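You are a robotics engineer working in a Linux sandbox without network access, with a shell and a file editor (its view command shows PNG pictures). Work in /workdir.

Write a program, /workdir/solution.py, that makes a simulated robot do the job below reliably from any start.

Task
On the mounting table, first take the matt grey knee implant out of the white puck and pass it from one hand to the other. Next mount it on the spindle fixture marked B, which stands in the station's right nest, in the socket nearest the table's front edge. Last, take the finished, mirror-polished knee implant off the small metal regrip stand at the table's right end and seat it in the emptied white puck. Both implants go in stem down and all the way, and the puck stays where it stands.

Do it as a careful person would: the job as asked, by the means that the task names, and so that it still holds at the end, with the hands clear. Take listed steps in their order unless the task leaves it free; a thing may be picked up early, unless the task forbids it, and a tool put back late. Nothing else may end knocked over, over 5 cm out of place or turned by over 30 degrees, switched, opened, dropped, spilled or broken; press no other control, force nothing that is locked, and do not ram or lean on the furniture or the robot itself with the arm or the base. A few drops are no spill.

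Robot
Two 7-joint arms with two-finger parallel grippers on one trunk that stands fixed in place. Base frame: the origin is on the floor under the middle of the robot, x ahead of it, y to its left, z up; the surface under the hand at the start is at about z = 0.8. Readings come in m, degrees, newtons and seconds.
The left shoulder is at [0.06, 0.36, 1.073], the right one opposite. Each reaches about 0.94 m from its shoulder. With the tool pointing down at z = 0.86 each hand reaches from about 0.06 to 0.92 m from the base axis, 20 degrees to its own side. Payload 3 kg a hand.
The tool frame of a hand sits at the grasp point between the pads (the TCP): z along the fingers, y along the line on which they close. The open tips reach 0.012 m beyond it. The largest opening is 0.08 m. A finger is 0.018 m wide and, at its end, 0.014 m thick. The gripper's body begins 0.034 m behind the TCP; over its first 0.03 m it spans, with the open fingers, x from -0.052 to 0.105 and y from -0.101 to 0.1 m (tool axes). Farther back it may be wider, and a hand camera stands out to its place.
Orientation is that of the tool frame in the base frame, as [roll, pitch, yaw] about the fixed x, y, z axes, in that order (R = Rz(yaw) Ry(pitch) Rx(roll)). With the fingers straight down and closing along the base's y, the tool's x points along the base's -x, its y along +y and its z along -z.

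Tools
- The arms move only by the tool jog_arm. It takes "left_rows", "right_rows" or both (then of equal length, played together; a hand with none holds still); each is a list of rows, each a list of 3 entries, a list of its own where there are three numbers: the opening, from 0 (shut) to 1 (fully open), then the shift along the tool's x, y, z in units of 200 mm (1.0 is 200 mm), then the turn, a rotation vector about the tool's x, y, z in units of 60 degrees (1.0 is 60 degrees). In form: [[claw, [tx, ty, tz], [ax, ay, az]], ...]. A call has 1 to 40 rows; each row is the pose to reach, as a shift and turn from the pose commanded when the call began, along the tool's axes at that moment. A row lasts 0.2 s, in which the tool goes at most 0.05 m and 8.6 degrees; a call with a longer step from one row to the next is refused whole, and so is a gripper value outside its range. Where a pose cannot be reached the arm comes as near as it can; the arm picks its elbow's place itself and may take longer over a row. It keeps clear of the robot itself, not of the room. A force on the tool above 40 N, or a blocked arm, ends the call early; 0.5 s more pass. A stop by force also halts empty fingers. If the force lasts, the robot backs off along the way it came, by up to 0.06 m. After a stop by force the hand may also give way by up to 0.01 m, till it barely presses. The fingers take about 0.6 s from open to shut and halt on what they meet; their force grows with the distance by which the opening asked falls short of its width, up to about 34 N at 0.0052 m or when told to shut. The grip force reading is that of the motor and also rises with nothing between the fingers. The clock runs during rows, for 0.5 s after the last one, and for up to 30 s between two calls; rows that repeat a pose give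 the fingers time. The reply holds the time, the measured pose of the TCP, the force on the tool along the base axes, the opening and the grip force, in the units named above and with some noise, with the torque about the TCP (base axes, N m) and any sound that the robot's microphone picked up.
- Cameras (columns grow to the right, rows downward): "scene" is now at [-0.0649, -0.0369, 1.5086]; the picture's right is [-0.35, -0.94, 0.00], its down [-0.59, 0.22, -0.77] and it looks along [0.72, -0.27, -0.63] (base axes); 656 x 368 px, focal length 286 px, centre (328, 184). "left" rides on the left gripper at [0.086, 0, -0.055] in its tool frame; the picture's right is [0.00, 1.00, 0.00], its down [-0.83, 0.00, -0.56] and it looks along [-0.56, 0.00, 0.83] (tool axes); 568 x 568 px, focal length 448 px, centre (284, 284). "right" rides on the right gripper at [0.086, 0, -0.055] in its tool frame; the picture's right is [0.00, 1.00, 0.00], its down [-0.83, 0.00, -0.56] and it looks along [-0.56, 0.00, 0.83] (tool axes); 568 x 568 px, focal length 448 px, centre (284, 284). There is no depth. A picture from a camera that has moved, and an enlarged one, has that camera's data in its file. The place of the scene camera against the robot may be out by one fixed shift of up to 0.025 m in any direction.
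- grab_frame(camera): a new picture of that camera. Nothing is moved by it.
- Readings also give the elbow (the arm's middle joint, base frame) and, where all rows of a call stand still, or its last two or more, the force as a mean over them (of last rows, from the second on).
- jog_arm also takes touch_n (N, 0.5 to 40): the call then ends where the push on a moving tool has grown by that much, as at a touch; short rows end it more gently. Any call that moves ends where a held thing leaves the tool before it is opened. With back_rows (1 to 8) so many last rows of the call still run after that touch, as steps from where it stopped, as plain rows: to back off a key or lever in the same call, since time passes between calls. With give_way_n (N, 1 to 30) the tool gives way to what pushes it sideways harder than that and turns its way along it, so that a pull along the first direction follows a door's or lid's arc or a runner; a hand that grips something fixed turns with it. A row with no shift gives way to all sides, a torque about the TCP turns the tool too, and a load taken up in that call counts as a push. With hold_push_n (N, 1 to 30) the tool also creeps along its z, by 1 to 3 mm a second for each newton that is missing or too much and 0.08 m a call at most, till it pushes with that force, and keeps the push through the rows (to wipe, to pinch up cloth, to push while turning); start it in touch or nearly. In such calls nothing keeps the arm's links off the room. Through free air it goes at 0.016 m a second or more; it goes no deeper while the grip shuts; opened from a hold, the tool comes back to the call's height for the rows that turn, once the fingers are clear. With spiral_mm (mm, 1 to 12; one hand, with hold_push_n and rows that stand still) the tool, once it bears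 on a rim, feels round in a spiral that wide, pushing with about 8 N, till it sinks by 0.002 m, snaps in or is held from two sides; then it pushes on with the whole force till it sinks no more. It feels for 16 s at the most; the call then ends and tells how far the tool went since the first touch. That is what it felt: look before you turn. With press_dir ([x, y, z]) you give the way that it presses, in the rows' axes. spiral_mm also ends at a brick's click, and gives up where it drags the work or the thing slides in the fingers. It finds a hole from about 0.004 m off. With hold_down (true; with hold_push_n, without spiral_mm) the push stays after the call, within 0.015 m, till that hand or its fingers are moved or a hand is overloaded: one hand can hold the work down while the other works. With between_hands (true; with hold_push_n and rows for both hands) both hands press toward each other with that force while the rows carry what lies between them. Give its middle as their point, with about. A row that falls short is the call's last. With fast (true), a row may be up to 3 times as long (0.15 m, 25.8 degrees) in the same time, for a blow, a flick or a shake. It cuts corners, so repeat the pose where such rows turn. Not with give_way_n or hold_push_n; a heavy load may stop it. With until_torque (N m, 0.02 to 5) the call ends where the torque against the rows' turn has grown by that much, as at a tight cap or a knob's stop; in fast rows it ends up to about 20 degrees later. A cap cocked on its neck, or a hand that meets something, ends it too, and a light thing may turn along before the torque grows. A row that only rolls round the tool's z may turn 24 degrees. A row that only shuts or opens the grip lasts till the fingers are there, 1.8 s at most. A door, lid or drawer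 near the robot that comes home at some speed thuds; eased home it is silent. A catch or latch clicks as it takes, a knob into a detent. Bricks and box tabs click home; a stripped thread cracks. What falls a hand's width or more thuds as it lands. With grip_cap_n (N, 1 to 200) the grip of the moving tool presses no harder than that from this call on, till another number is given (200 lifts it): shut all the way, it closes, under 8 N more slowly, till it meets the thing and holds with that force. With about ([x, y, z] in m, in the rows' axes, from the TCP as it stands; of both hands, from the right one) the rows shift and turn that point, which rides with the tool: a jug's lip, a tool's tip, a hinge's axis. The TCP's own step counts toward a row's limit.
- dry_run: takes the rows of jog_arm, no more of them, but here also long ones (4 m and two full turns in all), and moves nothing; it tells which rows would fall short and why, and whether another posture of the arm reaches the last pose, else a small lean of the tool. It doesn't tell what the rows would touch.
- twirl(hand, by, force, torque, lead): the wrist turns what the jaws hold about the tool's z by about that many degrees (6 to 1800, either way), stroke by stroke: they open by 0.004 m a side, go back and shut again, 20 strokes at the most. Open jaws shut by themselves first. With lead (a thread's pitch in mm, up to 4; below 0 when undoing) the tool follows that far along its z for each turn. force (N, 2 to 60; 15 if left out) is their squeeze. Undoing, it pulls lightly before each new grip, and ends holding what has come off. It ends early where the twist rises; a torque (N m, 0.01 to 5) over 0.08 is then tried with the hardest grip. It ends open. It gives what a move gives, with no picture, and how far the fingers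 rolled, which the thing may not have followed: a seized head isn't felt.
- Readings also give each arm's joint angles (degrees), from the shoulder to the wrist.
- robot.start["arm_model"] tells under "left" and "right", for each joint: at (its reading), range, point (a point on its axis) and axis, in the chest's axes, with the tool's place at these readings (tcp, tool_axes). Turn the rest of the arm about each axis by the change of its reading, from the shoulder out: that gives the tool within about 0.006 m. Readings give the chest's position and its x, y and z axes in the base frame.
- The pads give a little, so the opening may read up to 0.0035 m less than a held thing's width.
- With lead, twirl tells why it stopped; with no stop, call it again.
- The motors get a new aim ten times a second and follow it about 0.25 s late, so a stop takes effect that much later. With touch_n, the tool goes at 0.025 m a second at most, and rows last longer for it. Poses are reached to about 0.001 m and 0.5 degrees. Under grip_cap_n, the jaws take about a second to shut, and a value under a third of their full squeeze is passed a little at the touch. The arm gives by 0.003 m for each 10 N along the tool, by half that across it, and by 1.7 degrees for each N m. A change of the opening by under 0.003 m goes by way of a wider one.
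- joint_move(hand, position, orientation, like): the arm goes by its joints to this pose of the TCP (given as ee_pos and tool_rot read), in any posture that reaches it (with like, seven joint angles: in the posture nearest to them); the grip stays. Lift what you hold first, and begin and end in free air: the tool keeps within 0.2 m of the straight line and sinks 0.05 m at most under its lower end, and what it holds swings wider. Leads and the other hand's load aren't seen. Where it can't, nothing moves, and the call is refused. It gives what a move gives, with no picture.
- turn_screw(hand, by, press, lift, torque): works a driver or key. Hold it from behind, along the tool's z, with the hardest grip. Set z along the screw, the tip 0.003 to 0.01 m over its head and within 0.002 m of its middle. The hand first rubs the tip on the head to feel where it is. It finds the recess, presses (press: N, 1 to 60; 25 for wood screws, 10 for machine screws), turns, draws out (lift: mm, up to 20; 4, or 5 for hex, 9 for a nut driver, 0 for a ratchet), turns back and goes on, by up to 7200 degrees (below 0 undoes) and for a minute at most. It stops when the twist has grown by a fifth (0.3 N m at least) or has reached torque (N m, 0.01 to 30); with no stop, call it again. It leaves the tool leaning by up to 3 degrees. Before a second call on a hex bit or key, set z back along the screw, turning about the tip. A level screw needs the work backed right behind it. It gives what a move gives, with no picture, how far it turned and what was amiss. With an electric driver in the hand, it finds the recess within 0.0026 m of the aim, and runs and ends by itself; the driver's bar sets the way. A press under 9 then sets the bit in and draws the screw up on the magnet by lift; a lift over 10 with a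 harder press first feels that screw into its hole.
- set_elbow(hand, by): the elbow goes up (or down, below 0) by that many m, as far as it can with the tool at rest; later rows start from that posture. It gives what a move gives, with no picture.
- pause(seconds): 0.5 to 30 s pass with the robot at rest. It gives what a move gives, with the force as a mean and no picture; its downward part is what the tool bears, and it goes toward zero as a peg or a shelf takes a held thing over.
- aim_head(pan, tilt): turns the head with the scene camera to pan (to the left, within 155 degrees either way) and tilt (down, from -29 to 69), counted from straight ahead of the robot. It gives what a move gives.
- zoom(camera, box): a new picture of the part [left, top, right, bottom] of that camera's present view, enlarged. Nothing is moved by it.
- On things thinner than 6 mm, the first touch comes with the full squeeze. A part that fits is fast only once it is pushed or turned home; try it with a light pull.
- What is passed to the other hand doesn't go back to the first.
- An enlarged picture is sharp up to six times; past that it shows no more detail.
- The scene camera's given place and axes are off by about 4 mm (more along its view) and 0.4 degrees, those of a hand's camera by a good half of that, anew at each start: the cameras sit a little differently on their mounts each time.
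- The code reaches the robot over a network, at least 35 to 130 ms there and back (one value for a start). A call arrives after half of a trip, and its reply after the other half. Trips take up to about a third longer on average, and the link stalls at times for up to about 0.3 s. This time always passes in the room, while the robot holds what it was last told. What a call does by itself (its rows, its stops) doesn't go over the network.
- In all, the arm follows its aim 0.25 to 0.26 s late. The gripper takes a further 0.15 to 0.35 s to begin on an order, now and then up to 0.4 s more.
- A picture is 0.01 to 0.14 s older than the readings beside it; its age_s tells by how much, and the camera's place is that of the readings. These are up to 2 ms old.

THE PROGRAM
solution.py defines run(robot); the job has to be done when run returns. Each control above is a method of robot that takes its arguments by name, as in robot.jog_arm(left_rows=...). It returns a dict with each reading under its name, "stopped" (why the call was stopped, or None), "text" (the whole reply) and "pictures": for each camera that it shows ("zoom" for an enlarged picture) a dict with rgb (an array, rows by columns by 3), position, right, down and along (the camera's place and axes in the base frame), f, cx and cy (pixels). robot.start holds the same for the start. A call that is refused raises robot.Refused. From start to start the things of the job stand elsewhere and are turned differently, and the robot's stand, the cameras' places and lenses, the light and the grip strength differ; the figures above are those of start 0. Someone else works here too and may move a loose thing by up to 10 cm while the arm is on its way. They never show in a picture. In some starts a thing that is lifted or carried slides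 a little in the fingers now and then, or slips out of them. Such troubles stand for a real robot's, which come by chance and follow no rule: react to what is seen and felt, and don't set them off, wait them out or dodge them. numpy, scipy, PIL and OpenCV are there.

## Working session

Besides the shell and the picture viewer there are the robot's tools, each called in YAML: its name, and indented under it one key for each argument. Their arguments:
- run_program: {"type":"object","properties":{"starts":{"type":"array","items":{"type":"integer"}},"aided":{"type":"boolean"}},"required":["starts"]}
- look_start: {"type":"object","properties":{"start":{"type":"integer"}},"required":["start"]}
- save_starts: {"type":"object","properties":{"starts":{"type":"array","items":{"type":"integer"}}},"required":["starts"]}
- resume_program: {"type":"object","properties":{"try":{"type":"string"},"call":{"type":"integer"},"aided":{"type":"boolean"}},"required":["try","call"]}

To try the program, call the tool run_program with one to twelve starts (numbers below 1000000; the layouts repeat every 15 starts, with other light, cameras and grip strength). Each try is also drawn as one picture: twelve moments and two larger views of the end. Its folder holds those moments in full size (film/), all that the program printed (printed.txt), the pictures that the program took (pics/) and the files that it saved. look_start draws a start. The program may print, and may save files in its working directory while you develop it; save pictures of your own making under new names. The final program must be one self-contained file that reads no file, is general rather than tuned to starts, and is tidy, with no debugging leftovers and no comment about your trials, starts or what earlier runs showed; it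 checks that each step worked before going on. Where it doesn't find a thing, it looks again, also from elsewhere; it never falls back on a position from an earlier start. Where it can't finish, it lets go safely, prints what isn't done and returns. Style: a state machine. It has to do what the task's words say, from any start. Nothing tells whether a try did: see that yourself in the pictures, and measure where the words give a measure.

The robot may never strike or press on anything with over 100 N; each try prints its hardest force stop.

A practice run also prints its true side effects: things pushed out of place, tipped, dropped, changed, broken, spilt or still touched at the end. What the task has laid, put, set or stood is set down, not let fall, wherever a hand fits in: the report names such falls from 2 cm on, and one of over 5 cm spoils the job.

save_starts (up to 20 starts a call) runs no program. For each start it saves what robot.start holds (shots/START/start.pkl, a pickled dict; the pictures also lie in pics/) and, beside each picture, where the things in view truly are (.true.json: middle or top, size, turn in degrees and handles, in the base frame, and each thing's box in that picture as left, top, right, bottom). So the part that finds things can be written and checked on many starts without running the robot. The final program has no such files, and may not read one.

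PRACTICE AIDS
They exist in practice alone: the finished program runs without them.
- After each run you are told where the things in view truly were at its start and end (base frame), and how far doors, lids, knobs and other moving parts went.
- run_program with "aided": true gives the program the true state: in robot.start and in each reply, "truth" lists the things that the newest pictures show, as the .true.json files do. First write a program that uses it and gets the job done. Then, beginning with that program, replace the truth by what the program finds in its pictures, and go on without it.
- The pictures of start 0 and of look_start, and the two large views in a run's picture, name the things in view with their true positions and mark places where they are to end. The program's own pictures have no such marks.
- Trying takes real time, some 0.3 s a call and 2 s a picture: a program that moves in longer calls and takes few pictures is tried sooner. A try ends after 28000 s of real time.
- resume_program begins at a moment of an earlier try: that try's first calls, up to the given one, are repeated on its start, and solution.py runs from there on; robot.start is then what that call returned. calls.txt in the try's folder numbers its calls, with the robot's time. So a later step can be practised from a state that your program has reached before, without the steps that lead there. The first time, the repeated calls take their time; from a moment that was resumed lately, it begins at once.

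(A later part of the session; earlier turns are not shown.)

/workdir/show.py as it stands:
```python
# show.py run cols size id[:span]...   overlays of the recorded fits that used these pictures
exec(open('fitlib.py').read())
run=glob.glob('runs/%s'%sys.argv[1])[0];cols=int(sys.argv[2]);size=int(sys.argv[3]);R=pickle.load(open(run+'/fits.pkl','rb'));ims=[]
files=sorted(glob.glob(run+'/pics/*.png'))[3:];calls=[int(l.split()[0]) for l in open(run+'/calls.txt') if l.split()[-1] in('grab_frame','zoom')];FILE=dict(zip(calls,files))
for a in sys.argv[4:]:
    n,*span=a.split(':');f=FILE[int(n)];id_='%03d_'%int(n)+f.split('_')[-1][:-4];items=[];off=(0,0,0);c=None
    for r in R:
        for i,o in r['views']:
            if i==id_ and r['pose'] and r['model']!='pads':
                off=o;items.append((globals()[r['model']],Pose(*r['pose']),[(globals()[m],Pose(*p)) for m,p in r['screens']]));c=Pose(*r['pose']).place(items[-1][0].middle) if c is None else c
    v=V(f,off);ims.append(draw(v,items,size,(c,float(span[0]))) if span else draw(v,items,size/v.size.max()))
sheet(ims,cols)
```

```bash
cd /workdir && lg(){ sed 's/  */ /g' runs/$1/log.txt | cut -c1-170; }; lg 022_start0 | grep -A22 '== bring_polished' | head -16; lg 022_start0 | grep -A22 '== insert_matt' ; lg 022_start8 | grep -A6 '== find_matt' | head -16;  lg 022_start7 | grep -A5 '== clear_right' | head -12; python3 show.py 022_start0 2 568 $(lg 022_start0 | grep 'fit IMPLANT' | sed -n '10,11p' | sed -E "s/.*\['0*([0-9]+)_.*/\1/")
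```

```text
== bring_polished
 82 t162 jog right 1 [0.6954, -0.6494, 1.107] g46.0 F [0.7, 0.3, -3.4] q [-2, 31, -31, 74, 16, 79, 87] 
 83 t168 jog right 24 [0.5298, -0.2973, 1.0511] g46.0 F [0.5, -0.5, -2.8] q [23, -12, -15, 134, -4, 57, 20] 
fit IMPLANT ['084_right'] score 0.56 p [ 529.8 -297.6 988. ] yaw 79.4 lean 0.3 ERR [-0.1 0.2 -0. ] yaw -0.6 tilt 0.3/0 moved [-0.5 0.2 -0.1]
search PUCK ['084_right'] score 0.58 p [ 529.6 -299.1 820.1] yaw 0.0 lean 0.0 ERR [-0.4 0.9 0.1] yaw 0.0 tilt 0.0/0 rival 0.13 0.8s
 85 t171 jog right 7 [0.5292, -0.304, 0.9259] g46.0 F [0.8, 0.7, -2.8] q [22, 1, -15, 142, 0, 37, 17] 
== insert_polished
 86 t173 jog right 1 [0.5295, -0.3038, 0.9262] g50.7 F [0.5, 0.1, 0.1] q [22, 1, -15, 142, 0, 38, 17] 
 87 t175 jog right 4 [0.5293, -0.2994, 0.9146] g49.2 F [0.1, -0.4, -0.3] q [22, 2, -15, 142, 1, 35, 17] 
fit IMPLANT ['088_right'] score 0.09 p [ 519.4 -296.6 850.6] yaw 80.4 lean 9.0 ERR [-88.7 85.8 50.1] yaw -75.6 tilt 9.0/165 moved [ 1.1 10.4 -0.9]
!! insert_polished: the polished implant is not seen where it was expected
== bring_polished
 89 t181 jog right 1 [0.5293, -0.2994, 0.9146] g0.1 F [-0.9, 0.5, 0.0] q [22, 2, -15, 142, 1, 35, 17] 
 90 t183 jog right 8 [0.5296, -0.2993, 1.0518] g0.1 F [0.1, 0.5, 0.8] q [22, -12, -14, 134, -3, 57, 20] 
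fit IMPLANT ['091_right'] score 0.09 p [ 518.4 -296.2 989.3] yaw 80.9 lean 8.7 ERR [-88.6 89.9 189.9] yaw -75.1 tilt 8.7/161 moved [ 1. 11.6 0.6]
!! bring_polished: the polished implant is not seen where it was expected
== insert_matt
 47 t97 jog left 4 [0.8435, -0.0091, 1.0869] g11.2 F [0.1, 0.3, -3.1] q [60, 63, -64, 60, -134, 3, -172] 
fit IMPLANT ['048_left', '049_zoom'] score 0.46 p [ 844.8 -9.5 1060.9] yaw -99.5 lean 0.3 ERR [-0.2 0.7 -0.1] yaw 0.5 tilt 0.3/0 moved [ 0.2 0. -0.2]
fit SOCKET ['048_left', '049_zoom'] score 0.44 p [ 844.2 -10.2 1030.3] yaw 0.0 lean 0.0 ERR [-0.8 -0.2 0.3] yaw 0.0 tilt 0.0/0 moved [-0.1 -0. 0.1]
 50 t99 jog left 3 [0.8434, -0.0105, 1.0871] g11.2 F [0.1, -0.6, -2.7] q [61, 63, -64, 60, -134, 2, -172] 
 51 t101 jog left 3 [0.8424, -0.0098, 1.0871] g11.2 F [0.2, 0.2, -1.9] q [61, 64, -66, 60, -132, 2, -173] 
 52 pause [0.11, 0.33, -2.93] [-0.09, -0.02, -0.16]
 53 t104 jog left 6 [0.8434, -0.009, 1.0783] g11.2 F [0.1, 0.0, -3.7] q [61, 64, -64, 61, -135, 4, -171] 
 54 pause [-0.14, -0.12, -3.01] [0.01, 0.16, 0.19]
 55 t107 jog left 6 [0.844, -0.0094, 1.0683] g11.2 F [0.3, 1.0, -3.2] q [61, 64, -63, 61, -135, 4, -171] 
fit IMPLANT ['056_left', '057_zoom'] score 0.49 p [ 846.1 -9.6 1042.4] yaw -99.3 lean 1.1 ERR [-0.6 0.7 -0.6] yaw 0.7 tilt 1.1/0 moved [-0.4 0.8 0.2]
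fit SOCKET ['056_left', '057_zoom'] score 0.36 p [ 844.4 -10. 1030. ] yaw 0.0 lean 0.0 ERR [-0.6 -0. 0. ] yaw 0.0 tilt 0.0/0 moved [ 0.2 0.1 -0.2]
 58 t110 jog left 1 [0.8435, -0.0092, 1.0685] g79.6 F [-0.2, 0.4, -0.6] q [61, 64, -63, 61, -135, 5, -171] 
== check_matt
 59 t112 jog left 7 [0.7714, 0.0025, 1.0678] g79.6 F [-0.7, 0.0, 0.1] q [76, 53, -64, 86, -146, 14, -166] 
fit IMPLANT ['060_left', '061_zoom'] score 0.47 p [ 844.6 -10.1 1030. ] yaw -96.9 lean 3.3 ERR [-0.6 0.3 -0.1] yaw 0.1 tilt 3.3/3 moved [ 0. 0.2 -0.1]
fit SOCKET ['060_left', '061_zoom'] score 0.45 p [ 844.3 -10. 1029.5] yaw 0.0 lean 0.0 ERR [-0.7 0. -0.5] yaw 0.0 tilt 0.0/0 moved [-0.2 0.1 -0.5]
== clear_left
 62 t116 jog left 8 [0.5984, 0.0872, 1.054] g79.6 F [0.5, -0.3, -0.3] q [116, 37, -88, 132, -153, 30, -164] 
== find_polished
 63 t120 jog right 17 [0.4231, -0.4511, 1.2978] g80.0 F [-0.4, 0.8, 0.1] q [0, -31, -10, 115, -5, 96, -9] 
search STAND ['065_scene'] score 0.52 p [ 679.3 -658.1 998. ] yaw -0.6 lean 0.0 rival 0.15 0.7s
 66 t126 jog right 13 [0.5946, -0.7135, 1.1584] g80.0 F [0.4, -0.7, -0.1] q [-6, 14, -36, 92, 24, 74, -82] 
== find_matt
 15 t30 jog right 5 [0.4203, -0.4493, 1.3002] g79.7 F [0.2, 0.2, -0.6] q [-13, -31, -1, 115, 0, 96, -13] 
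search FULL_PUCK ['017_scene'] score 0.50 p [ 431.1 -356. 822.1] yaw -89.5 lean 0.0 ERR [ 3.1 -6. 2.1] yaw 0.5 tilt 0.0/0 rival 0.37 2.5s
 18 t39 jog right 14 [0.3219, -0.3182, 1.0038] g79.7 F [-0.1, -0.1, 0.4] q [68, -94, -53, 174, -68, 96, 81] 
 20 t40 jog right 14 [0.3216, -0.318, 1.0039] g79.7 F [0.5, -0.9, -0.4] q [68, -94, -53, 174, -68, 96, 81] 
!! find_matt: the right hand fell short of its aim
== find_matt
 21 t43 jog right 14 [0.3779, -0.4508, 1.3202] g79.7 F [0.1, -0.2, -0.2] q [83, -70, -34, 110, -42, 128, 40] 
search FULL_PUCK ['023_scene'] score 0.55 p [ 431.4 -351.9 822.9] yaw -89.6 lean 0.0 ERR [ 3.4 -1.9 2.9] yaw 0.4 tilt 0.0/0 rival 0.39 2.9s
 24 t51 jog right 14 [0.3373, -0.2865, 1.0054] g79.7 F [0.6, -0.1, 0.5] q [68, -70, -46, 170, -60, 80, 98] 
 26 t53 jog right 14 [0.3352, -0.3333, 1.0044] g79.7 F [-0.4, 1.1, -0.3] q [60, -90, -54, 174, -68, 88, 65] 
!! find_matt: the right hand fell short of its aim
== find_matt
 27 t56 jog right 13 [0.3396, -0.4493, 1.339] g79.7 F [0.1, -0.1, -0.2] q [73, -67, -31, 111, -36, 127, 37] 
search FULL_PUCK ['029_scene'] score 0.53 p [ 431.6 -359.9 821.9] yaw -89.0 lean 0.0 ERR [ 3.6 -9.9 1.9] yaw 1.0 tilt 0.0/0 rival 0.41 2.8s
 30 t63 jog right 13 [0.3195, -0.3394, 1.0191] g79.7 F [1.3, -0.9, 0.3] q [62, -99, -51, 174, -65, 97, 65] 
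== clear_right
 41 t83 jog right 5 [0.6788, 0.0467, 1.1548] g79.9 F [0.7, -0.8, -0.5] q [25, 45, 18, 41, -13, 96, -140] 
 42 t85 jog right 7 [0.676, -0.1323, 1.1829] g79.9 F [0.5, -0.5, -0.2] q [6, 19, 18, 77, -6, 84, -154] 
 43 t87 jog right 18 [0.7332, -0.1327, 1.1824] g79.9 F [1.1, 0.4, 0.2] q [11, 50, 14, 26, 0, 110, -121] 
!! clear_right: the right hand fell short of its aim
== clear_right
 44 t88 jog right 4 [0.7322, -0.1334, 1.1539] g79.9 F [0.0, 0.1, 0.6] q [8, 40, 15, 48, 1, 99, -122] 
 45 t89 jog right 3 [0.733, -0.1314, 1.1842] g79.9 F [0.2, -0.1, 0.3] q [10, 48, 14, 29, 0, 109, -121] 
 46 t90 jog right 13 [0.7329, -0.1313, 1.1839] g79.9 F [0.4, 0.4, 0.0] q [10, 48, 14, 29, 0, 109, -121] 
!! clear_right: the right hand fell short of its aim
== clear_right
 47 t92 jog right 4 [0.7342, -0.1301, 1.1543] g79.9 F [1.0, 0.8, 0.7] q [8, 40, 15, 48, 2, 98, -122] 
```

View /workdir/tmp/a.png

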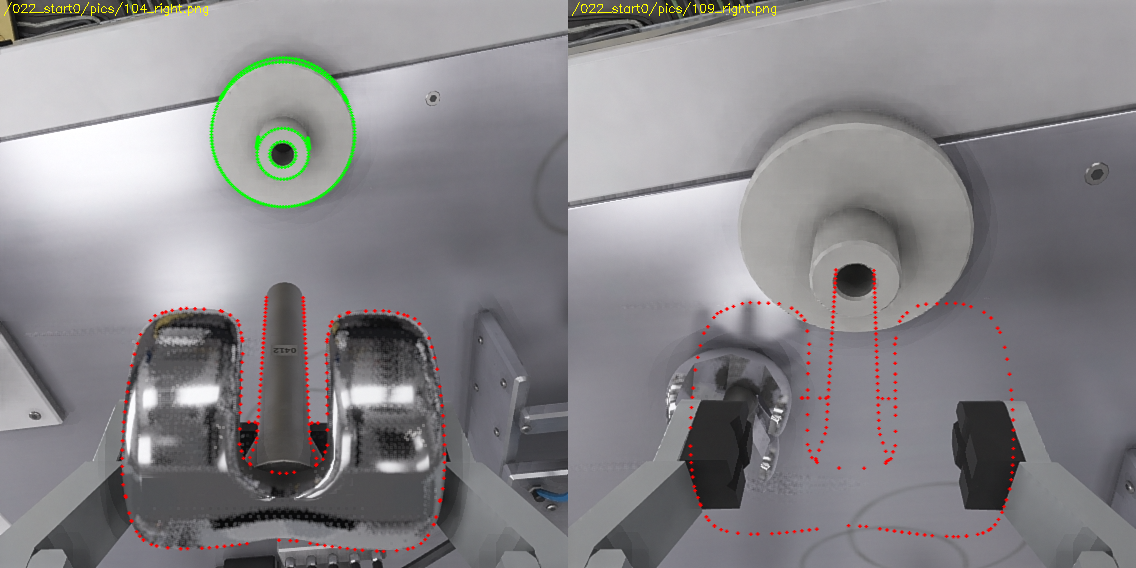

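```bash
cd /workdir && cat src/a_head.py src/b_models.py && cat build.sh
```

```text
"""Mount the matt knee implant on fixture B and seat the polished one in the white puck.

The right hand hooks its pads under an implant's top plate, so that the implant hangs on
them. The left hand takes the matt implant over by its stem and mounts it from the front.
Things are found by laying the outlines of simple 3-D models over the pictures' edges.
Lengths are in metres and angles in degrees, in the base frame unless stated otherwise.
"""
from collections import Counter, namedtuple
from itertools import combinations, product

import cv2
import numpy as np
from scipy.spatial.transform import Rotation

MM = 0.001
UP = np.array([0.0, 0.0, 1.0])


# ------------------------------------------------------------------ geometry

def unit(v):
    v = np.asarray(v, float)
    return v / (np.linalg.norm(v, axis=-1, keepdims=True) + 1e-12)


def turn(vector):
    """Rotation matrix of a rotation vector given in degrees."""
    return Rotation.from_rotvec(vector, degrees=True).as_matrix()


def turn_of(matrix):
    """Rotation vector, in degrees, of a rotation matrix."""
    return Rotation.from_matrix(matrix).as_rotvec(degrees=True)


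def heading(azimuth, elevation=0.0):
    a, e = np.radians([azimuth, elevation])
    return np.array([np.cos(a) * np.cos(e), np.sin(a) * np.cos(e), np.sin(e)])


def azimuth_of(v):
    return float(np.degrees(np.arctan2(v[1], v[0])))


def wrap(angle):
    return (angle + 180.0) % 360.0 - 180.0


class Pose(namedtuple("Pose", "p R")):
    """A frame: its origin p and its axes, the columns of R."""

    def __matmul__(self, other):
        return Pose(self.p + self.R @ other.p, self.R @ other.R)

    def inverse(self):
        return Pose(-self.R.T @ self.p, self.R.T)

    def place(self, points):
        return np.asarray(points) @ self.R.T + self.p

    def local(self, points):
        return (np.asarray(points) - self.p) @ self.R

    def shifted(self, by):
        return Pose(self.p + by, self.R)

    @property
    def yaw(self):
        return azimuth_of(self.R[:, 0])

    @property
    def lean(self):
        return float(np.degrees(np.arccos(np.clip(self.R[2, 2], -1, 1))))


def upright(p, yaw=0.0):
    return Pose(np.array(p, float), turn(UP * yaw))


def gap_between(a, b):
    """Distance and angle between two poses."""
    return np.linalg.norm(a.p - b.p), np.linalg.norm(turn_of(a.R.T @ b.R))


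def tool_axes(azimuth, tilt=0.0):
    """Axes of a hand that comes from an azimuth, tilted from the vertical, camera outermost."""
    z, x = -heading(azimuth, 90 - tilt), heading(azimuth, -tilt)
    return np.column_stack([x, np.cross(z, x), z])


# ------------------------------------------------------------------ models
# A part gives its edges as seen from an eye (points and directions), and tells which
# points lie inside it, so that hidden edges can be left out.

class Turned:
    """An upright turned part: (radius, height) pairs in mm, from the bottom up."""

    def __init__(self, profile, rings=(), at=(0, 0), step=2.0):
        self.r, self.z = np.array(profile, float).T * MM
        self.at = np.array([*at, 0]) * MM
        self.sides = np.arange(self.z[0] + step * MM / 2, self.z[-1], step * MM)
        points, along = [np.zeros((0, 3))], [np.zeros((0, 3))]
        for r, z in rings:
            a = np.linspace(0, 2 * np.pi, max(16, int(2 * np.pi * r / step)), endpoint=False)
            points.append(np.column_stack([r * np.cos(a), r * np.sin(a), z + 0 * a]) * MM)
            along.append(np.column_stack([-np.sin(a), np.cos(a), 0 * a]))
        self.rings = np.vstack(points), np.vstack(along)

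    def edges(self, eye):
        eye = eye - self.at
        z = self.sides
        r = np.interp(z, self.z, self.r)
        slope = (np.interp(z + 1e-5, self.z, self.r) - r) / 1e-5
        cosine = (r + slope * (eye[2] - z)) / np.hypot(eye[0], eye[1])
        seen = np.abs(cosine) < 0.95
        points, along = [self.rings[0]], [self.rings[1]]
        for side in (-1, 1):
            a = np.arctan2(eye[1], eye[0]) + side * np.arccos(cosine[seen])
            out = np.column_stack([np.cos(a), np.sin(a), 0 * a])
            points.append(out * r[seen, None] + UP * z[seen, None])
            along.append(out * slope[seen, None] + UP)
        return np.vstack(points) + self.at, np.vstack(along)

    def holds(self, p):
        p = p - self.at
        limit = np.interp(p[..., 2], self.z, self.r, left=0, right=0)
        return np.hypot(p[..., 0], p[..., 1]) < limit - 0.2 * MM


class Wire:
    """Edges that are always in view: a line through corners given in mm."""

    def __init__(self, corners, step=1.0):
        corners = np.array(corners, float)
        points, along = [], []
        for a, b in zip(corners, corners[1:]):
            count = max(1, round(np.linalg.norm(b - a) / step))
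            points += [a + (b - a) * (i + 0.5) / count for i in range(count)]
            along += [b - a] * count
        self.line = np.array(points) * MM, np.array(along)

    def edges(self, eye):
        return self.line

    def holds(self, p):
        return np.zeros(p.shape[:-1], bool)


class Box:
    """A box between two corners given in mm."""

    def __init__(self, low, high, step=5.0):
        self.low, self.high = np.array([low, high]) * MM
        corners = list(product(*zip(low, high)))
        lines = [Wire(pair, step).line for pair in combinations(corners, 2) if np.sum(np.equal(*pair)) == 2]
        self.lines = tuple(map(np.vstack, zip(*lines)))

    def edges(self, eye):
        return self.lines

    def holds(self, p):
        return np.all((p > self.low + 0.2 * MM) & (p < self.high - 0.2 * MM), -1)


class Shell:
    """The implant's C-shaped shell: two mirrored bands swept round a level axis.

    The origin is the stem's tip, z runs up the stem and y points to the notch. Each row
    gives, at an angle from the top, the band's inner and outer radius and the x of its
    inner and outer side. The crown is how far the outside falls short, against x. In mm.
    """

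    AXIS = 48.7 * MM
    ROWS = np.array([
        [-121.6, 23.9, 26.6, -6.0, 15.4],
        [-117.2, 23.4, 28.4, -6.0, 19.6],
        [-110.5, 23.1, 28.4, -6.0, 24.8],
        [-100.0, 21.6, 28.7, -6.0, 28.3],
        [-85.0, 21.4, 28.7, -6.0, 30.2],
        [-68.0, 22.6, 28.7, -6.0, 30.2],
        [-57.0, 20.8, 28.8, -6.0, 30.2],
        [-45.0, 20.5, 28.8, -6.0, 30.2],
        [-34.0, 20.8, 28.8, -6.0, 30.2],
        [-24.0, 21.6, 28.9, -6.0, 30.2],
        [-12.0, 20.1, 29.0, -6.0, 30.2],
        [0.0, 19.8, 29.1, -6.0, 30.2],
        [13.0, 20.3, 28.9, -5.3, 30.2],
        [17.0, 20.9, 28.7, 3.9, 30.2],
        [24.0, 21.7, 28.5, 7.2, 30.1],
        [34.0, 20.6, 28.5, 8.4, 30.1],
        [45.0, 20.2, 28.4, 8.4, 30.1],
        [57.0, 20.6, 28.4, 8.4, 30.0],
        [68.0, 22.3, 28.4, 8.4, 29.9],
        [84.0, 21.2, 28.4, 8.6, 29.9],
        [94.6, 21.5, 28.0, 9.5, 28.7],
        [104.4, 22.4, 26.4, 13.2, 24.7],
    ])
    CROWN = np.array([[0, 3, 7, 11, 16, 22, 30], [1.6, 1.5, 0.95, 0.5, 0, -0.2, 0.5]]) * MM
    SQUARENESS = 11.5, 3.2

    def __init__(self):
        knots = self.ROWS[:, 0]
        angle = np.interp(np.arange(3 * len(knots) - 2) / 3, np.arange(len(knots)), knots)[:, None]
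        inner, outer, left, right = self.band(angle)
        over, under = np.cos(np.linspace(0, np.pi, 37)), np.linspace(-1, 1, 13)[1:-1]
        x = (left + right + (right - left) * np.r_[over, under]) / 2
        rise = np.r_[(1 - np.abs(over) ** self.SQUARENESS[0]) ** (1 / self.SQUARENESS[1]), 0 * under]
        r, a = inner + (outer - np.interp(np.abs(x), *self.CROWN) - inner) * rise, np.radians(angle)
        grid = np.stack([x, r * np.sin(a), self.AXIS + r * np.cos(a)], -1)
        normal = np.cross(np.gradient(grid, axis=0), np.roll(grid, -1, 1) - np.roll(grid, 1, 1))
        self.grids = [(grid * m, unit(normal) * m) for m in ([1, 1, 1], [-1, 1, 1])]

    def band(self, angle):
        return [np.interp(angle, self.ROWS[:, 0], column) * MM for column in self.ROWS.T[1:]]

    def edges(self, eye):
        points, along = [], []
        for grid, normal in self.grids:
            facing = np.sum(normal * unit(eye - grid), -1)
            for axis in (0, 1):
                next_grid, next_normal, next_facing = (np.roll(v, -1, axis) for v in (grid, normal, facing))
                rim = facing * next_facing < 0
                rim[-1] &= axis == 1
                share = (facing[rim] / (facing[rim] - next_facing[rim]))[:, None]
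                p = grid[rim] + share * (next_grid[rim] - grid[rim])
                points.append(p)
                along.append(np.cross(normal[rim] + share * (next_normal[rim] - normal[rim]), eye - p))
            for end in (grid[0], grid[-1]):
                points.append(end)
                along.append(np.roll(end, -1, 0) - np.roll(end, 1, 0))
        points, along = np.vstack(points), np.vstack(along)
        spread = np.unique(np.floor(points / (2 * MM)) @ [1, 1e2, 1e4], return_index=True)[1]
        return points[spread], along[spread]

    def holds(self, p):
        x, y, z = np.abs(p[..., 0]), p[..., 1], p[..., 2] - self.AXIS
        angle = np.degrees(np.arctan2(y, z))
        inner, outer, left, right = self.band(angle)
        across = np.abs(2 * x - left - right) / (right - left)
        rise = (np.hypot(y, z) - inner) / (outer - np.interp(x, *self.CROWN) - inner)
        within = (angle > self.ROWS[0, 0]) & (angle < self.ROWS[-1, 0]) & (rise > 0.04)
        return within & (across ** self.SQUARENESS[0] + np.abs(rise) ** self.SQUARENESS[1] < 0.93)


class Model:
    """Parts that make up a thing; depth is how far one of them can lie behind another."""

    def __init__(self, parts, depth, middle):
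        self.parts = parts
        self.steps = np.geomspace(1 * MM, depth, 30)[:, None]
        self.middle = UP * middle

    def holds(self, p):
        return np.any([part.holds(p) for part in self.parts], axis=0)

    def edges(self, pose, eye, screens=()):
        """Edges seen from the eye, in the model's frame. Screens: (model, pose) that may hide them."""
        eye = pose.local(eye)
        points, along = map(np.vstack, zip(*(part.edges(eye) for part in self.parts)))
        sight = unit(eye - points)[:, None]
        hidden = self.holds(points[:, None] + sight * self.steps).any(1)
        for model, place in screens:
            line = points[:, None] + sight * np.arange(1, 60)[:, None] * 2.5 * MM
            hidden |= model.holds(place.local(pose.place(line))).any(1)
        return points[~hidden], unit(along[~hidden])


def pads(gap):
    """The outline of the two pads as the hand's own camera sees it, in the tool frame."""
    outline = np.array([
        (8.75, 8.1, -5.3), (8.75, 9.2, -5.2), (8.75, 9.2, 8.85), (8.0, 9.3, 10.4), (7.2, 0, 11.05),
        (5.4, 0, 12.15), (2.2, 0, 12.4), (1.7, 0, 10.4), (-2.6, 0, 12.5), (-7.0, 0, 11.55),
        (-8.75, 0, 6.05), (-5.5, 0, 1.7), (-8.75, 0, 1.35), (-8.75, 0, -4.95), (-8.75, 8.2, -5.2),
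        (8.75, 8.1, -5.3)]) + [0, gap / MM / 2, 0]
    return Model([Wire(outline), Wire(outline * [1, -1, 1])], 0.01, 0)


# The origin of an implant is its stem's tip, that of a holder the floor of its socket.
SOCKET_DEPTH = 26 * MM
IMPLANT = Model([Shell(), Turned([(4.5, 0), (6, 1.5), (6, 58), (9, 69)], rings=[(4.5, 0)])], 0.07, 0.055)
PUCK = Model([Turned([(46, -20), (46, -1.5), (44.5, 0), (16, 0.1), (16, 25), (15, 26)],
                     rings=[(46, -18.5), (46, -1.5), (15.3, 25.8), (7.8, 26)])], 0.09, 0.01)
FULL_PUCK = Model(PUCK.parts + IMPLANT.parts, 0.09, 0.03)
STAND = Model([Box((-74, -41, -19), (31, 36, 0)), Box((-72, -36, -175), (15, 31, -19), 8),
               Box((-120, -82, -190), (80, 77, -175), 8), Turned([(12, 0), (12, 26)])], 0.25, -0.05)

# A fixture's origin is on its spindle, level with the floors of its three sockets.
SOCKETS = np.array([55 * MM * heading(a) for a in (180, 60, -60)])
TUBE = [(12, -30), (12, -2), (12.5, -1.9), (12.5, 24.8), (11.5, 25.8)], [(12.5, -2), (12, 25.6), (7.4, 25.8)]
SOCKET = Model([Turned(*TUBE)], 0.04, 0.01)
FIXTURE = Model([Turned(*TUBE, at=at[:2] / MM) for at in SOCKETS] + [Turned([(14, -10), (14, 90)], step=4)],
                0.12, 0.01)

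# The station has two nests with a spindle each; its origin is that of the right one's fixture.
STATION = Model([Turned([(81, -115), (81, -31), (14, -30.9), (14, 150), (41, 150.1), (41, 255)],
                        rings=[(81, -31), (41, 150)], at=(0, y), step=8) for y in (0, 320)], 0.2, 0.05)

# The fingers round a stem, in the tool frame; they only serve to hide what is behind them.
FINGERS = Model([Box((-9, 5.8, -6), (9, 20, 12)), Box((-9, -20, -6), (9, -5.8, 12)),
                 Box((-10, 14, -34), (10, 28, -6)), Box((-10, -28, -34), (10, -14, -6))], 0.05, 0)
#!/bin/bash
cd /workdir; cat src/[a-e]_*.py > solution.py
[ "$1" = dev ] && cat src/z_dev.py >> solution.py
[ -n "$2" ] && cat $2 >> solution.py
python3 -c "import solution" && wc -l solution.py
```

```bash
cd /workdir && cat src/c_vision.py src/d_robot.py
```

```text
# ------------------------------------------------------------------ vision

Fit = namedtuple("Fit", "pose score")


class View:
    """A picture, the pose of its camera (axes: right, down, along) and its edges."""

    def __init__(self, picture, offset=(0, 0, 0)):
        axes = np.column_stack([picture[k] for k in ("right", "down", "along")])
        axes = Rotation.from_matrix(axes).as_matrix()
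        self.camera = Pose(np.array(picture["position"]) + axes @ offset, axes)
        self.f = picture["f"]
        self.centre = np.array([picture["cx"], picture["cy"]]) - 0.5
        grey = np.sqrt(np.asarray(picture["rgb"], np.float32).mean(2) + 8)
        self.size = np.array(grey.shape[::-1])
        smooth = cv2.GaussianBlur(grey, (0, 0), 0.9)
        gx, gy = (cv2.Scharr(smooth, cv2.CV_32F, *d) / 32 for d in ((1, 0), (0, 1)))
        steep = np.hypot(gx, gy) + 1e-9
        gx, gy = gx / steep, gy / steep
        u, v = np.meshgrid(*(np.arange(n, dtype=np.float32) for n in self.size))
        ahead, behind = (cv2.remap(steep, u + s * gx, v + s * gy, cv2.INTER_LINEAR) for s in (1, -1))
        faint = 0.04 + 1.5 * np.percentile(steep, 30)
        weight = (steep >= ahead) * (steep > behind) * steep ** 2 / (steep ** 2 + faint ** 2)
        # Directions are kept with doubled angles: an edge counts whichever side is the brighter.
        self.edges = np.dstack([weight * (gx * gx - gy * gy), weight * 2 * gx * gy]).astype(np.float32)
        self.fields = {}

    def field(self, blur):
        """The edges, spread over some pixels; 1 on a clean edge."""
        level = round(2 * np.log2(max(blur, 1.0)))
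        if level not in self.fields:
            blur = 2 ** (level / 2)
            field = cv2.GaussianBlur(self.edges, (0, 0), blur) * np.float32(2.5 * blur)
            self.fields[level] = field / (1 + np.sum(field ** 2, 2, keepdims=True) ** 2 / 2) ** 0.25
        return self.fields[level]

    def project(self, points):
        p = self.camera.local(points)
        return self.centre + self.f * p[..., :2] / np.maximum(p[..., 2:], 0.01)

    def shows(self, points, margin=0):
        uv = self.project(points)
        return np.all((uv > margin) & (uv < self.size - 1 - margin), -1)

    def agreement(self, points, along, blur):
        """How well edges (candidates x points x 3) lie on the picture's; blur is in metres."""
        middle = points[len(points) // 2]
        du, dv = unit(self.project(middle + along * MM) - self.project(middle)).T
        distance = np.linalg.norm(middle.mean(0) - self.camera.p)
        found = cv2.remap(self.field(blur * self.f / distance), self.project(points).astype(np.float32),
                          None, cv2.INTER_LINEAR)
        return found.reshape(len(points), -1) @ np.column_stack([dv * dv - du * du, -2 * du * dv]).ravel()


def scan(model, views, middle, reach, step, yaws=(0,), keep=6):
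    """The best upright places of a model on a level grid round a middle."""
    tile = 0.3 * min(np.linalg.norm(view.camera.p - middle) for view in views)
    count = int(np.ceil(2 * reach / tile))
    ticks = np.array_split(np.arange(-reach, reach + step / 2, step), count)
    found = []
    for xs in ticks:
        for ys in ticks:
            shifts = np.stack(np.meshgrid(xs, ys, [0]), -1).reshape(-1, 3)
            centre = shifts.mean(0)
            for yaw in yaws:
                pose = upright(middle + centre, yaw)
                score = np.zeros(len(shifts))
                for view in views:
                    points, along = model.edges(pose, view.camera.p)
                    few = slice(None, None, 1 + len(points) // 120)
                    moved = pose.place(points[few]) + (shifts - centre)[:, None]
                    score += view.agreement(moved, along[few] @ pose.R.T, step / 2) / moved.shape[1]
                found += [(score[i], middle + shifts[i], yaw) for i in np.argsort(-score)[:8]]
    best = []
    for _, p, yaw in sorted(found, key=lambda f: -f[0]):
        if not any(np.linalg.norm(p - b.p) < 3 * step and abs(wrap(yaw - b.yaw)) < 25 for b in best):
            best.append(upright(p, yaw))
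        if len(best) == keep:
            break
    return best


def refine(model, views, pose, shift, spin, screens=(), blur=None, rounds=12):
    """Fit a model near a pose by sampling ever more narrowly.

    shift and spin are the expected errors along and about the model's own axes.
    """
    random = np.random.default_rng(0)
    prior = np.r_[shift, spin].astype(float)
    mean, spread = np.zeros(6), np.diag(prior ** 2)
    blur = blur or 0.5 * max(shift)

    def varied(changes):
        rotations = turn(changes[:, 3:])
        places = changes[:, :3] + model.middle - rotations @ model.middle
        return pose.place(places), pose.R @ rotations

    def rate(changes, outlines, width):
        places, rotations = varied(changes)
        total = np.zeros(len(changes))
        for view, points, along in outlines:
            moved = points @ rotations.transpose(0, 2, 1) + places[:, None]
            total += view.agreement(moved, along, width) / max(len(points), 30)
        return total / len(views)

    for i in range(rounds):
        if i % 4 == 0:
            now = Pose(*(v[0] for v in varied(mean[None])))
            outlines = []
            for view in views:
                points, along = model.edges(now, view.camera.p, screens)
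                seen = view.shows(now.place(points), 3)
                if seen.any():
                    outlines.append((view, points[seen], along[seen] @ now.R.T))
        changes = random.multivariate_normal(mean, spread, 150, method="eigh")
        stray = np.sum((changes / (prior + 1e-9)) ** 2, 1)
        best = changes[np.argsort(0.002 * stray - rate(changes, outlines, blur * 0.75 ** i))[:20]]
        spread = 0.35 * spread + 0.65 * (best - mean).T @ (best - mean) / len(best)
        mean = best.mean(0)
    return Fit(Pose(*(v[0] for v in varied(mean[None]))), float(rate(mean[None], outlines, 0)[0]))


def search(model, views, middle, reach, step, yaws=(0,), rise=0.0, spin=0.0, screens=(), keep=6):
    """Fits of an upright model round a middle, the best first; rise is the doubt about its height."""
    fits = [refine(model, views, pose, (step, step, rise), (0, 0, spin), screens, step / 2)
            for pose in scan(model, views, middle, reach, step, yaws, keep)]
    return sorted(fits, key=lambda fit: -fit.score)


# ------------------------------------------------------------------ robot

class Trouble(Exception):
    """A step did not work."""


def require(condition, complaint):
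    if not condition:
        raise Trouble(complaint)


class Rig:
    """The robot and its newest readings."""

    def __init__(self, robot):
        self.robot = robot
        self.readings = dict(robot.start)

    def call(self, control, **arguments):
        try:
            reply = getattr(self.robot, control)(**arguments)
        except self.robot.Refused as refusal:
            raise Trouble(f"{control} was refused: {refusal}") from None
        self.readings.update(reply)
        return reply

    def picture(self, camera):
        return self.call("grab_frame", camera=camera)["pictures"][camera]

    def look_round(self, pan, tilt):
        self.call("aim_head", pan=pan, tilt=tilt)
        return View(self.picture("scene"))


class Hand:
    """One arm with its gripper and camera."""

    FULL_OPENING = 0.08
    SHOULDER = {"left": (0.06, 0.36, 1.073), "right": (0.06, -0.36, 1.073)}

    def __init__(self, rig, side):
        self.rig, self.side = rig, side
        self.opening = self.FULL_OPENING
        self.plain = View(rig.readings["pictures"][side])
        self.mount = self.pose.inverse() @ self.plain.camera
        self.offset = np.zeros(3)
        self.load = None

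    def read(self, name):
        return self.rig.readings[f"{self.side}_{name}"]

    @property
    def pose(self):
        axes = Rotation.from_euler("xyz", self.read("tool_rot"), degrees=True).as_matrix()
        return Pose(np.array(self.read("ee_pos")), axes)

    @property
    def gap(self):
        return self.read("finger_gap")

    # Seeing

    def calibrate(self):
        """Find where the camera really sits, from its picture of the open pads."""
        view = View(self.rig.picture(self.side))
        fit = refine(pads(self.gap), [view], self.pose, [4 * MM] * 3, (0, 0, 0), rounds=16)
        require(fit.score > 0.4, f"the {self.side} camera does not show its pads clearly")
        self.offset = view.camera.R.T @ (self.pose.p - fit.pose.p)

    def look(self, target=None, size=None):
        """A new view; with a target, an enlarged one that spans that size there."""
        if target is None:
            return View(self.rig.picture(self.side), self.offset)
        point = (self.pose @ self.mount).local(target)
        half = min(self.plain.f * size / point[2], self.plain.size.min()) / 2
        middle = np.clip(self.plain.centre + self.plain.f * point[:2] / point[2], half, self.plain.size - half)
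        reply = self.rig.call("zoom", camera=self.side, box=np.r_[middle - half, middle + half].tolist())
        return View(reply["pictures"]["zoom"], self.offset)

    def viewpoint(self, target, azimuth, tilt, distance):
        """The pose in which the camera looks straight at a target."""
        axes = tool_axes(azimuth, tilt)
        return Pose(target - axes @ (self.mount.p + distance * self.mount.R[:, 2]), axes)

    # Moving

    def jog(self, poses, **options):
        here = self.pose.inverse()
        steps = [here @ pose for pose in poses]
        rows = [[self.opening / self.FULL_OPENING, (s.p / 0.2).tolist(), (turn_of(s.R) / 60).tolist()] for s in steps]
        return self.rig.call("jog_arm", **{f"{self.side}_rows": rows}, **options)["stopped"]

    def follow(self, way, step=0.04, touch=None):
        """Go through some poses in straight lines. With a touch force: tell whether it got through."""
        poses, last = [], self.pose
        for goal in way:
            spin = turn_of(last.R.T @ goal.R)
            count = int(1 + max(np.linalg.norm(goal.p - last.p) / step, np.linalg.norm(spin) / 7))
            shares = np.arange(1, count + 1) / count
            poses += [Pose(last.p + t * (goal.p - last.p), last.R @ turn(t * spin)) for t in shares]
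            last = goal
        for i in range(0, len(poses), 38):
            part = poses[i:i + 38]
            stopped = self.jog(part + part[-1:] * 2, **({"touch_n": touch} if touch else {}))
            if stopped and touch:
                return False
            require(not stopped, f"the {self.side} hand was stopped: {stopped}")
            distance, angle = gap_between(self.pose, part[-1])
            require(distance < 10 * MM and angle < 4, f"the {self.side} hand fell short of its aim")
        return True

    def centre(self, goal):
        """Take out what error a move has left."""
        for _ in range(3):
            miss = self.pose.p - goal.p
            if np.hypot(*miss[:2]) < 0.8 * MM and abs(miss[2]) < 1.5 * MM:
                break
            self.follow([goal], 0.01)

    def shift(self, by, step=0.02, touch=None):
        return self.follow([self.pose.shifted(by)], step, touch)

    def bearing(self, pose):
        return azimuth_of(pose.p - self.SHOULDER[self.side])

    def winding(self, pose):
        """How far the wrist is wound in a pose: 0 to 360, with its stops some 16 from either end."""
        return (azimuth_of(pose.R[:, 1]) + 45 - self.bearing(pose)) % 360

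    def fly(self, goal, height=0.0):
        """Go to a pose, not below a height on the way, turning the way that the wrist can go."""
        start = self.pose
        a, b = (pose.shifted(UP * max(0.0, height - pose.p[2])) for pose in (start, goal))
        sweep = self.winding(b) + self.bearing(b) - self.winding(a) - self.bearing(a)
        rest = turn_of(a.R.T @ turn(-sweep * UP) @ b.R)
        shares = np.linspace(0, 1, 2 + int(abs(sweep) / 90))
        over = [Pose(a.p + t * (b.p - a.p), turn(t * sweep * UP) @ a.R @ turn(t * rest)) for t in shares]
        self.follow(over + [goal])

    def repose(self, goal, joints):
        """Go to a pose by the joints, in the posture nearest to the given one."""
        angles = Rotation.from_matrix(goal.R).as_euler("xyz", degrees=True)
        reply = self.rig.call("joint_move", hand=self.side, position=goal.p.tolist(),
                              orientation=angles.tolist(), like=list(joints))
        require(not reply["stopped"], f"the {self.side} arm was stopped: {reply['stopped']}")
        self.follow([goal])

    def grip(self, opening, force=None):
        self.opening = opening
        self.jog([self.pose], **({"grip_cap_n": force} if force else {}))

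    def lift_force(self):
        """The mean upward force on the tool; a load makes it negative."""
        self.rig.call("pause", seconds=0.8)
        return self.read("mean force")[2]
```

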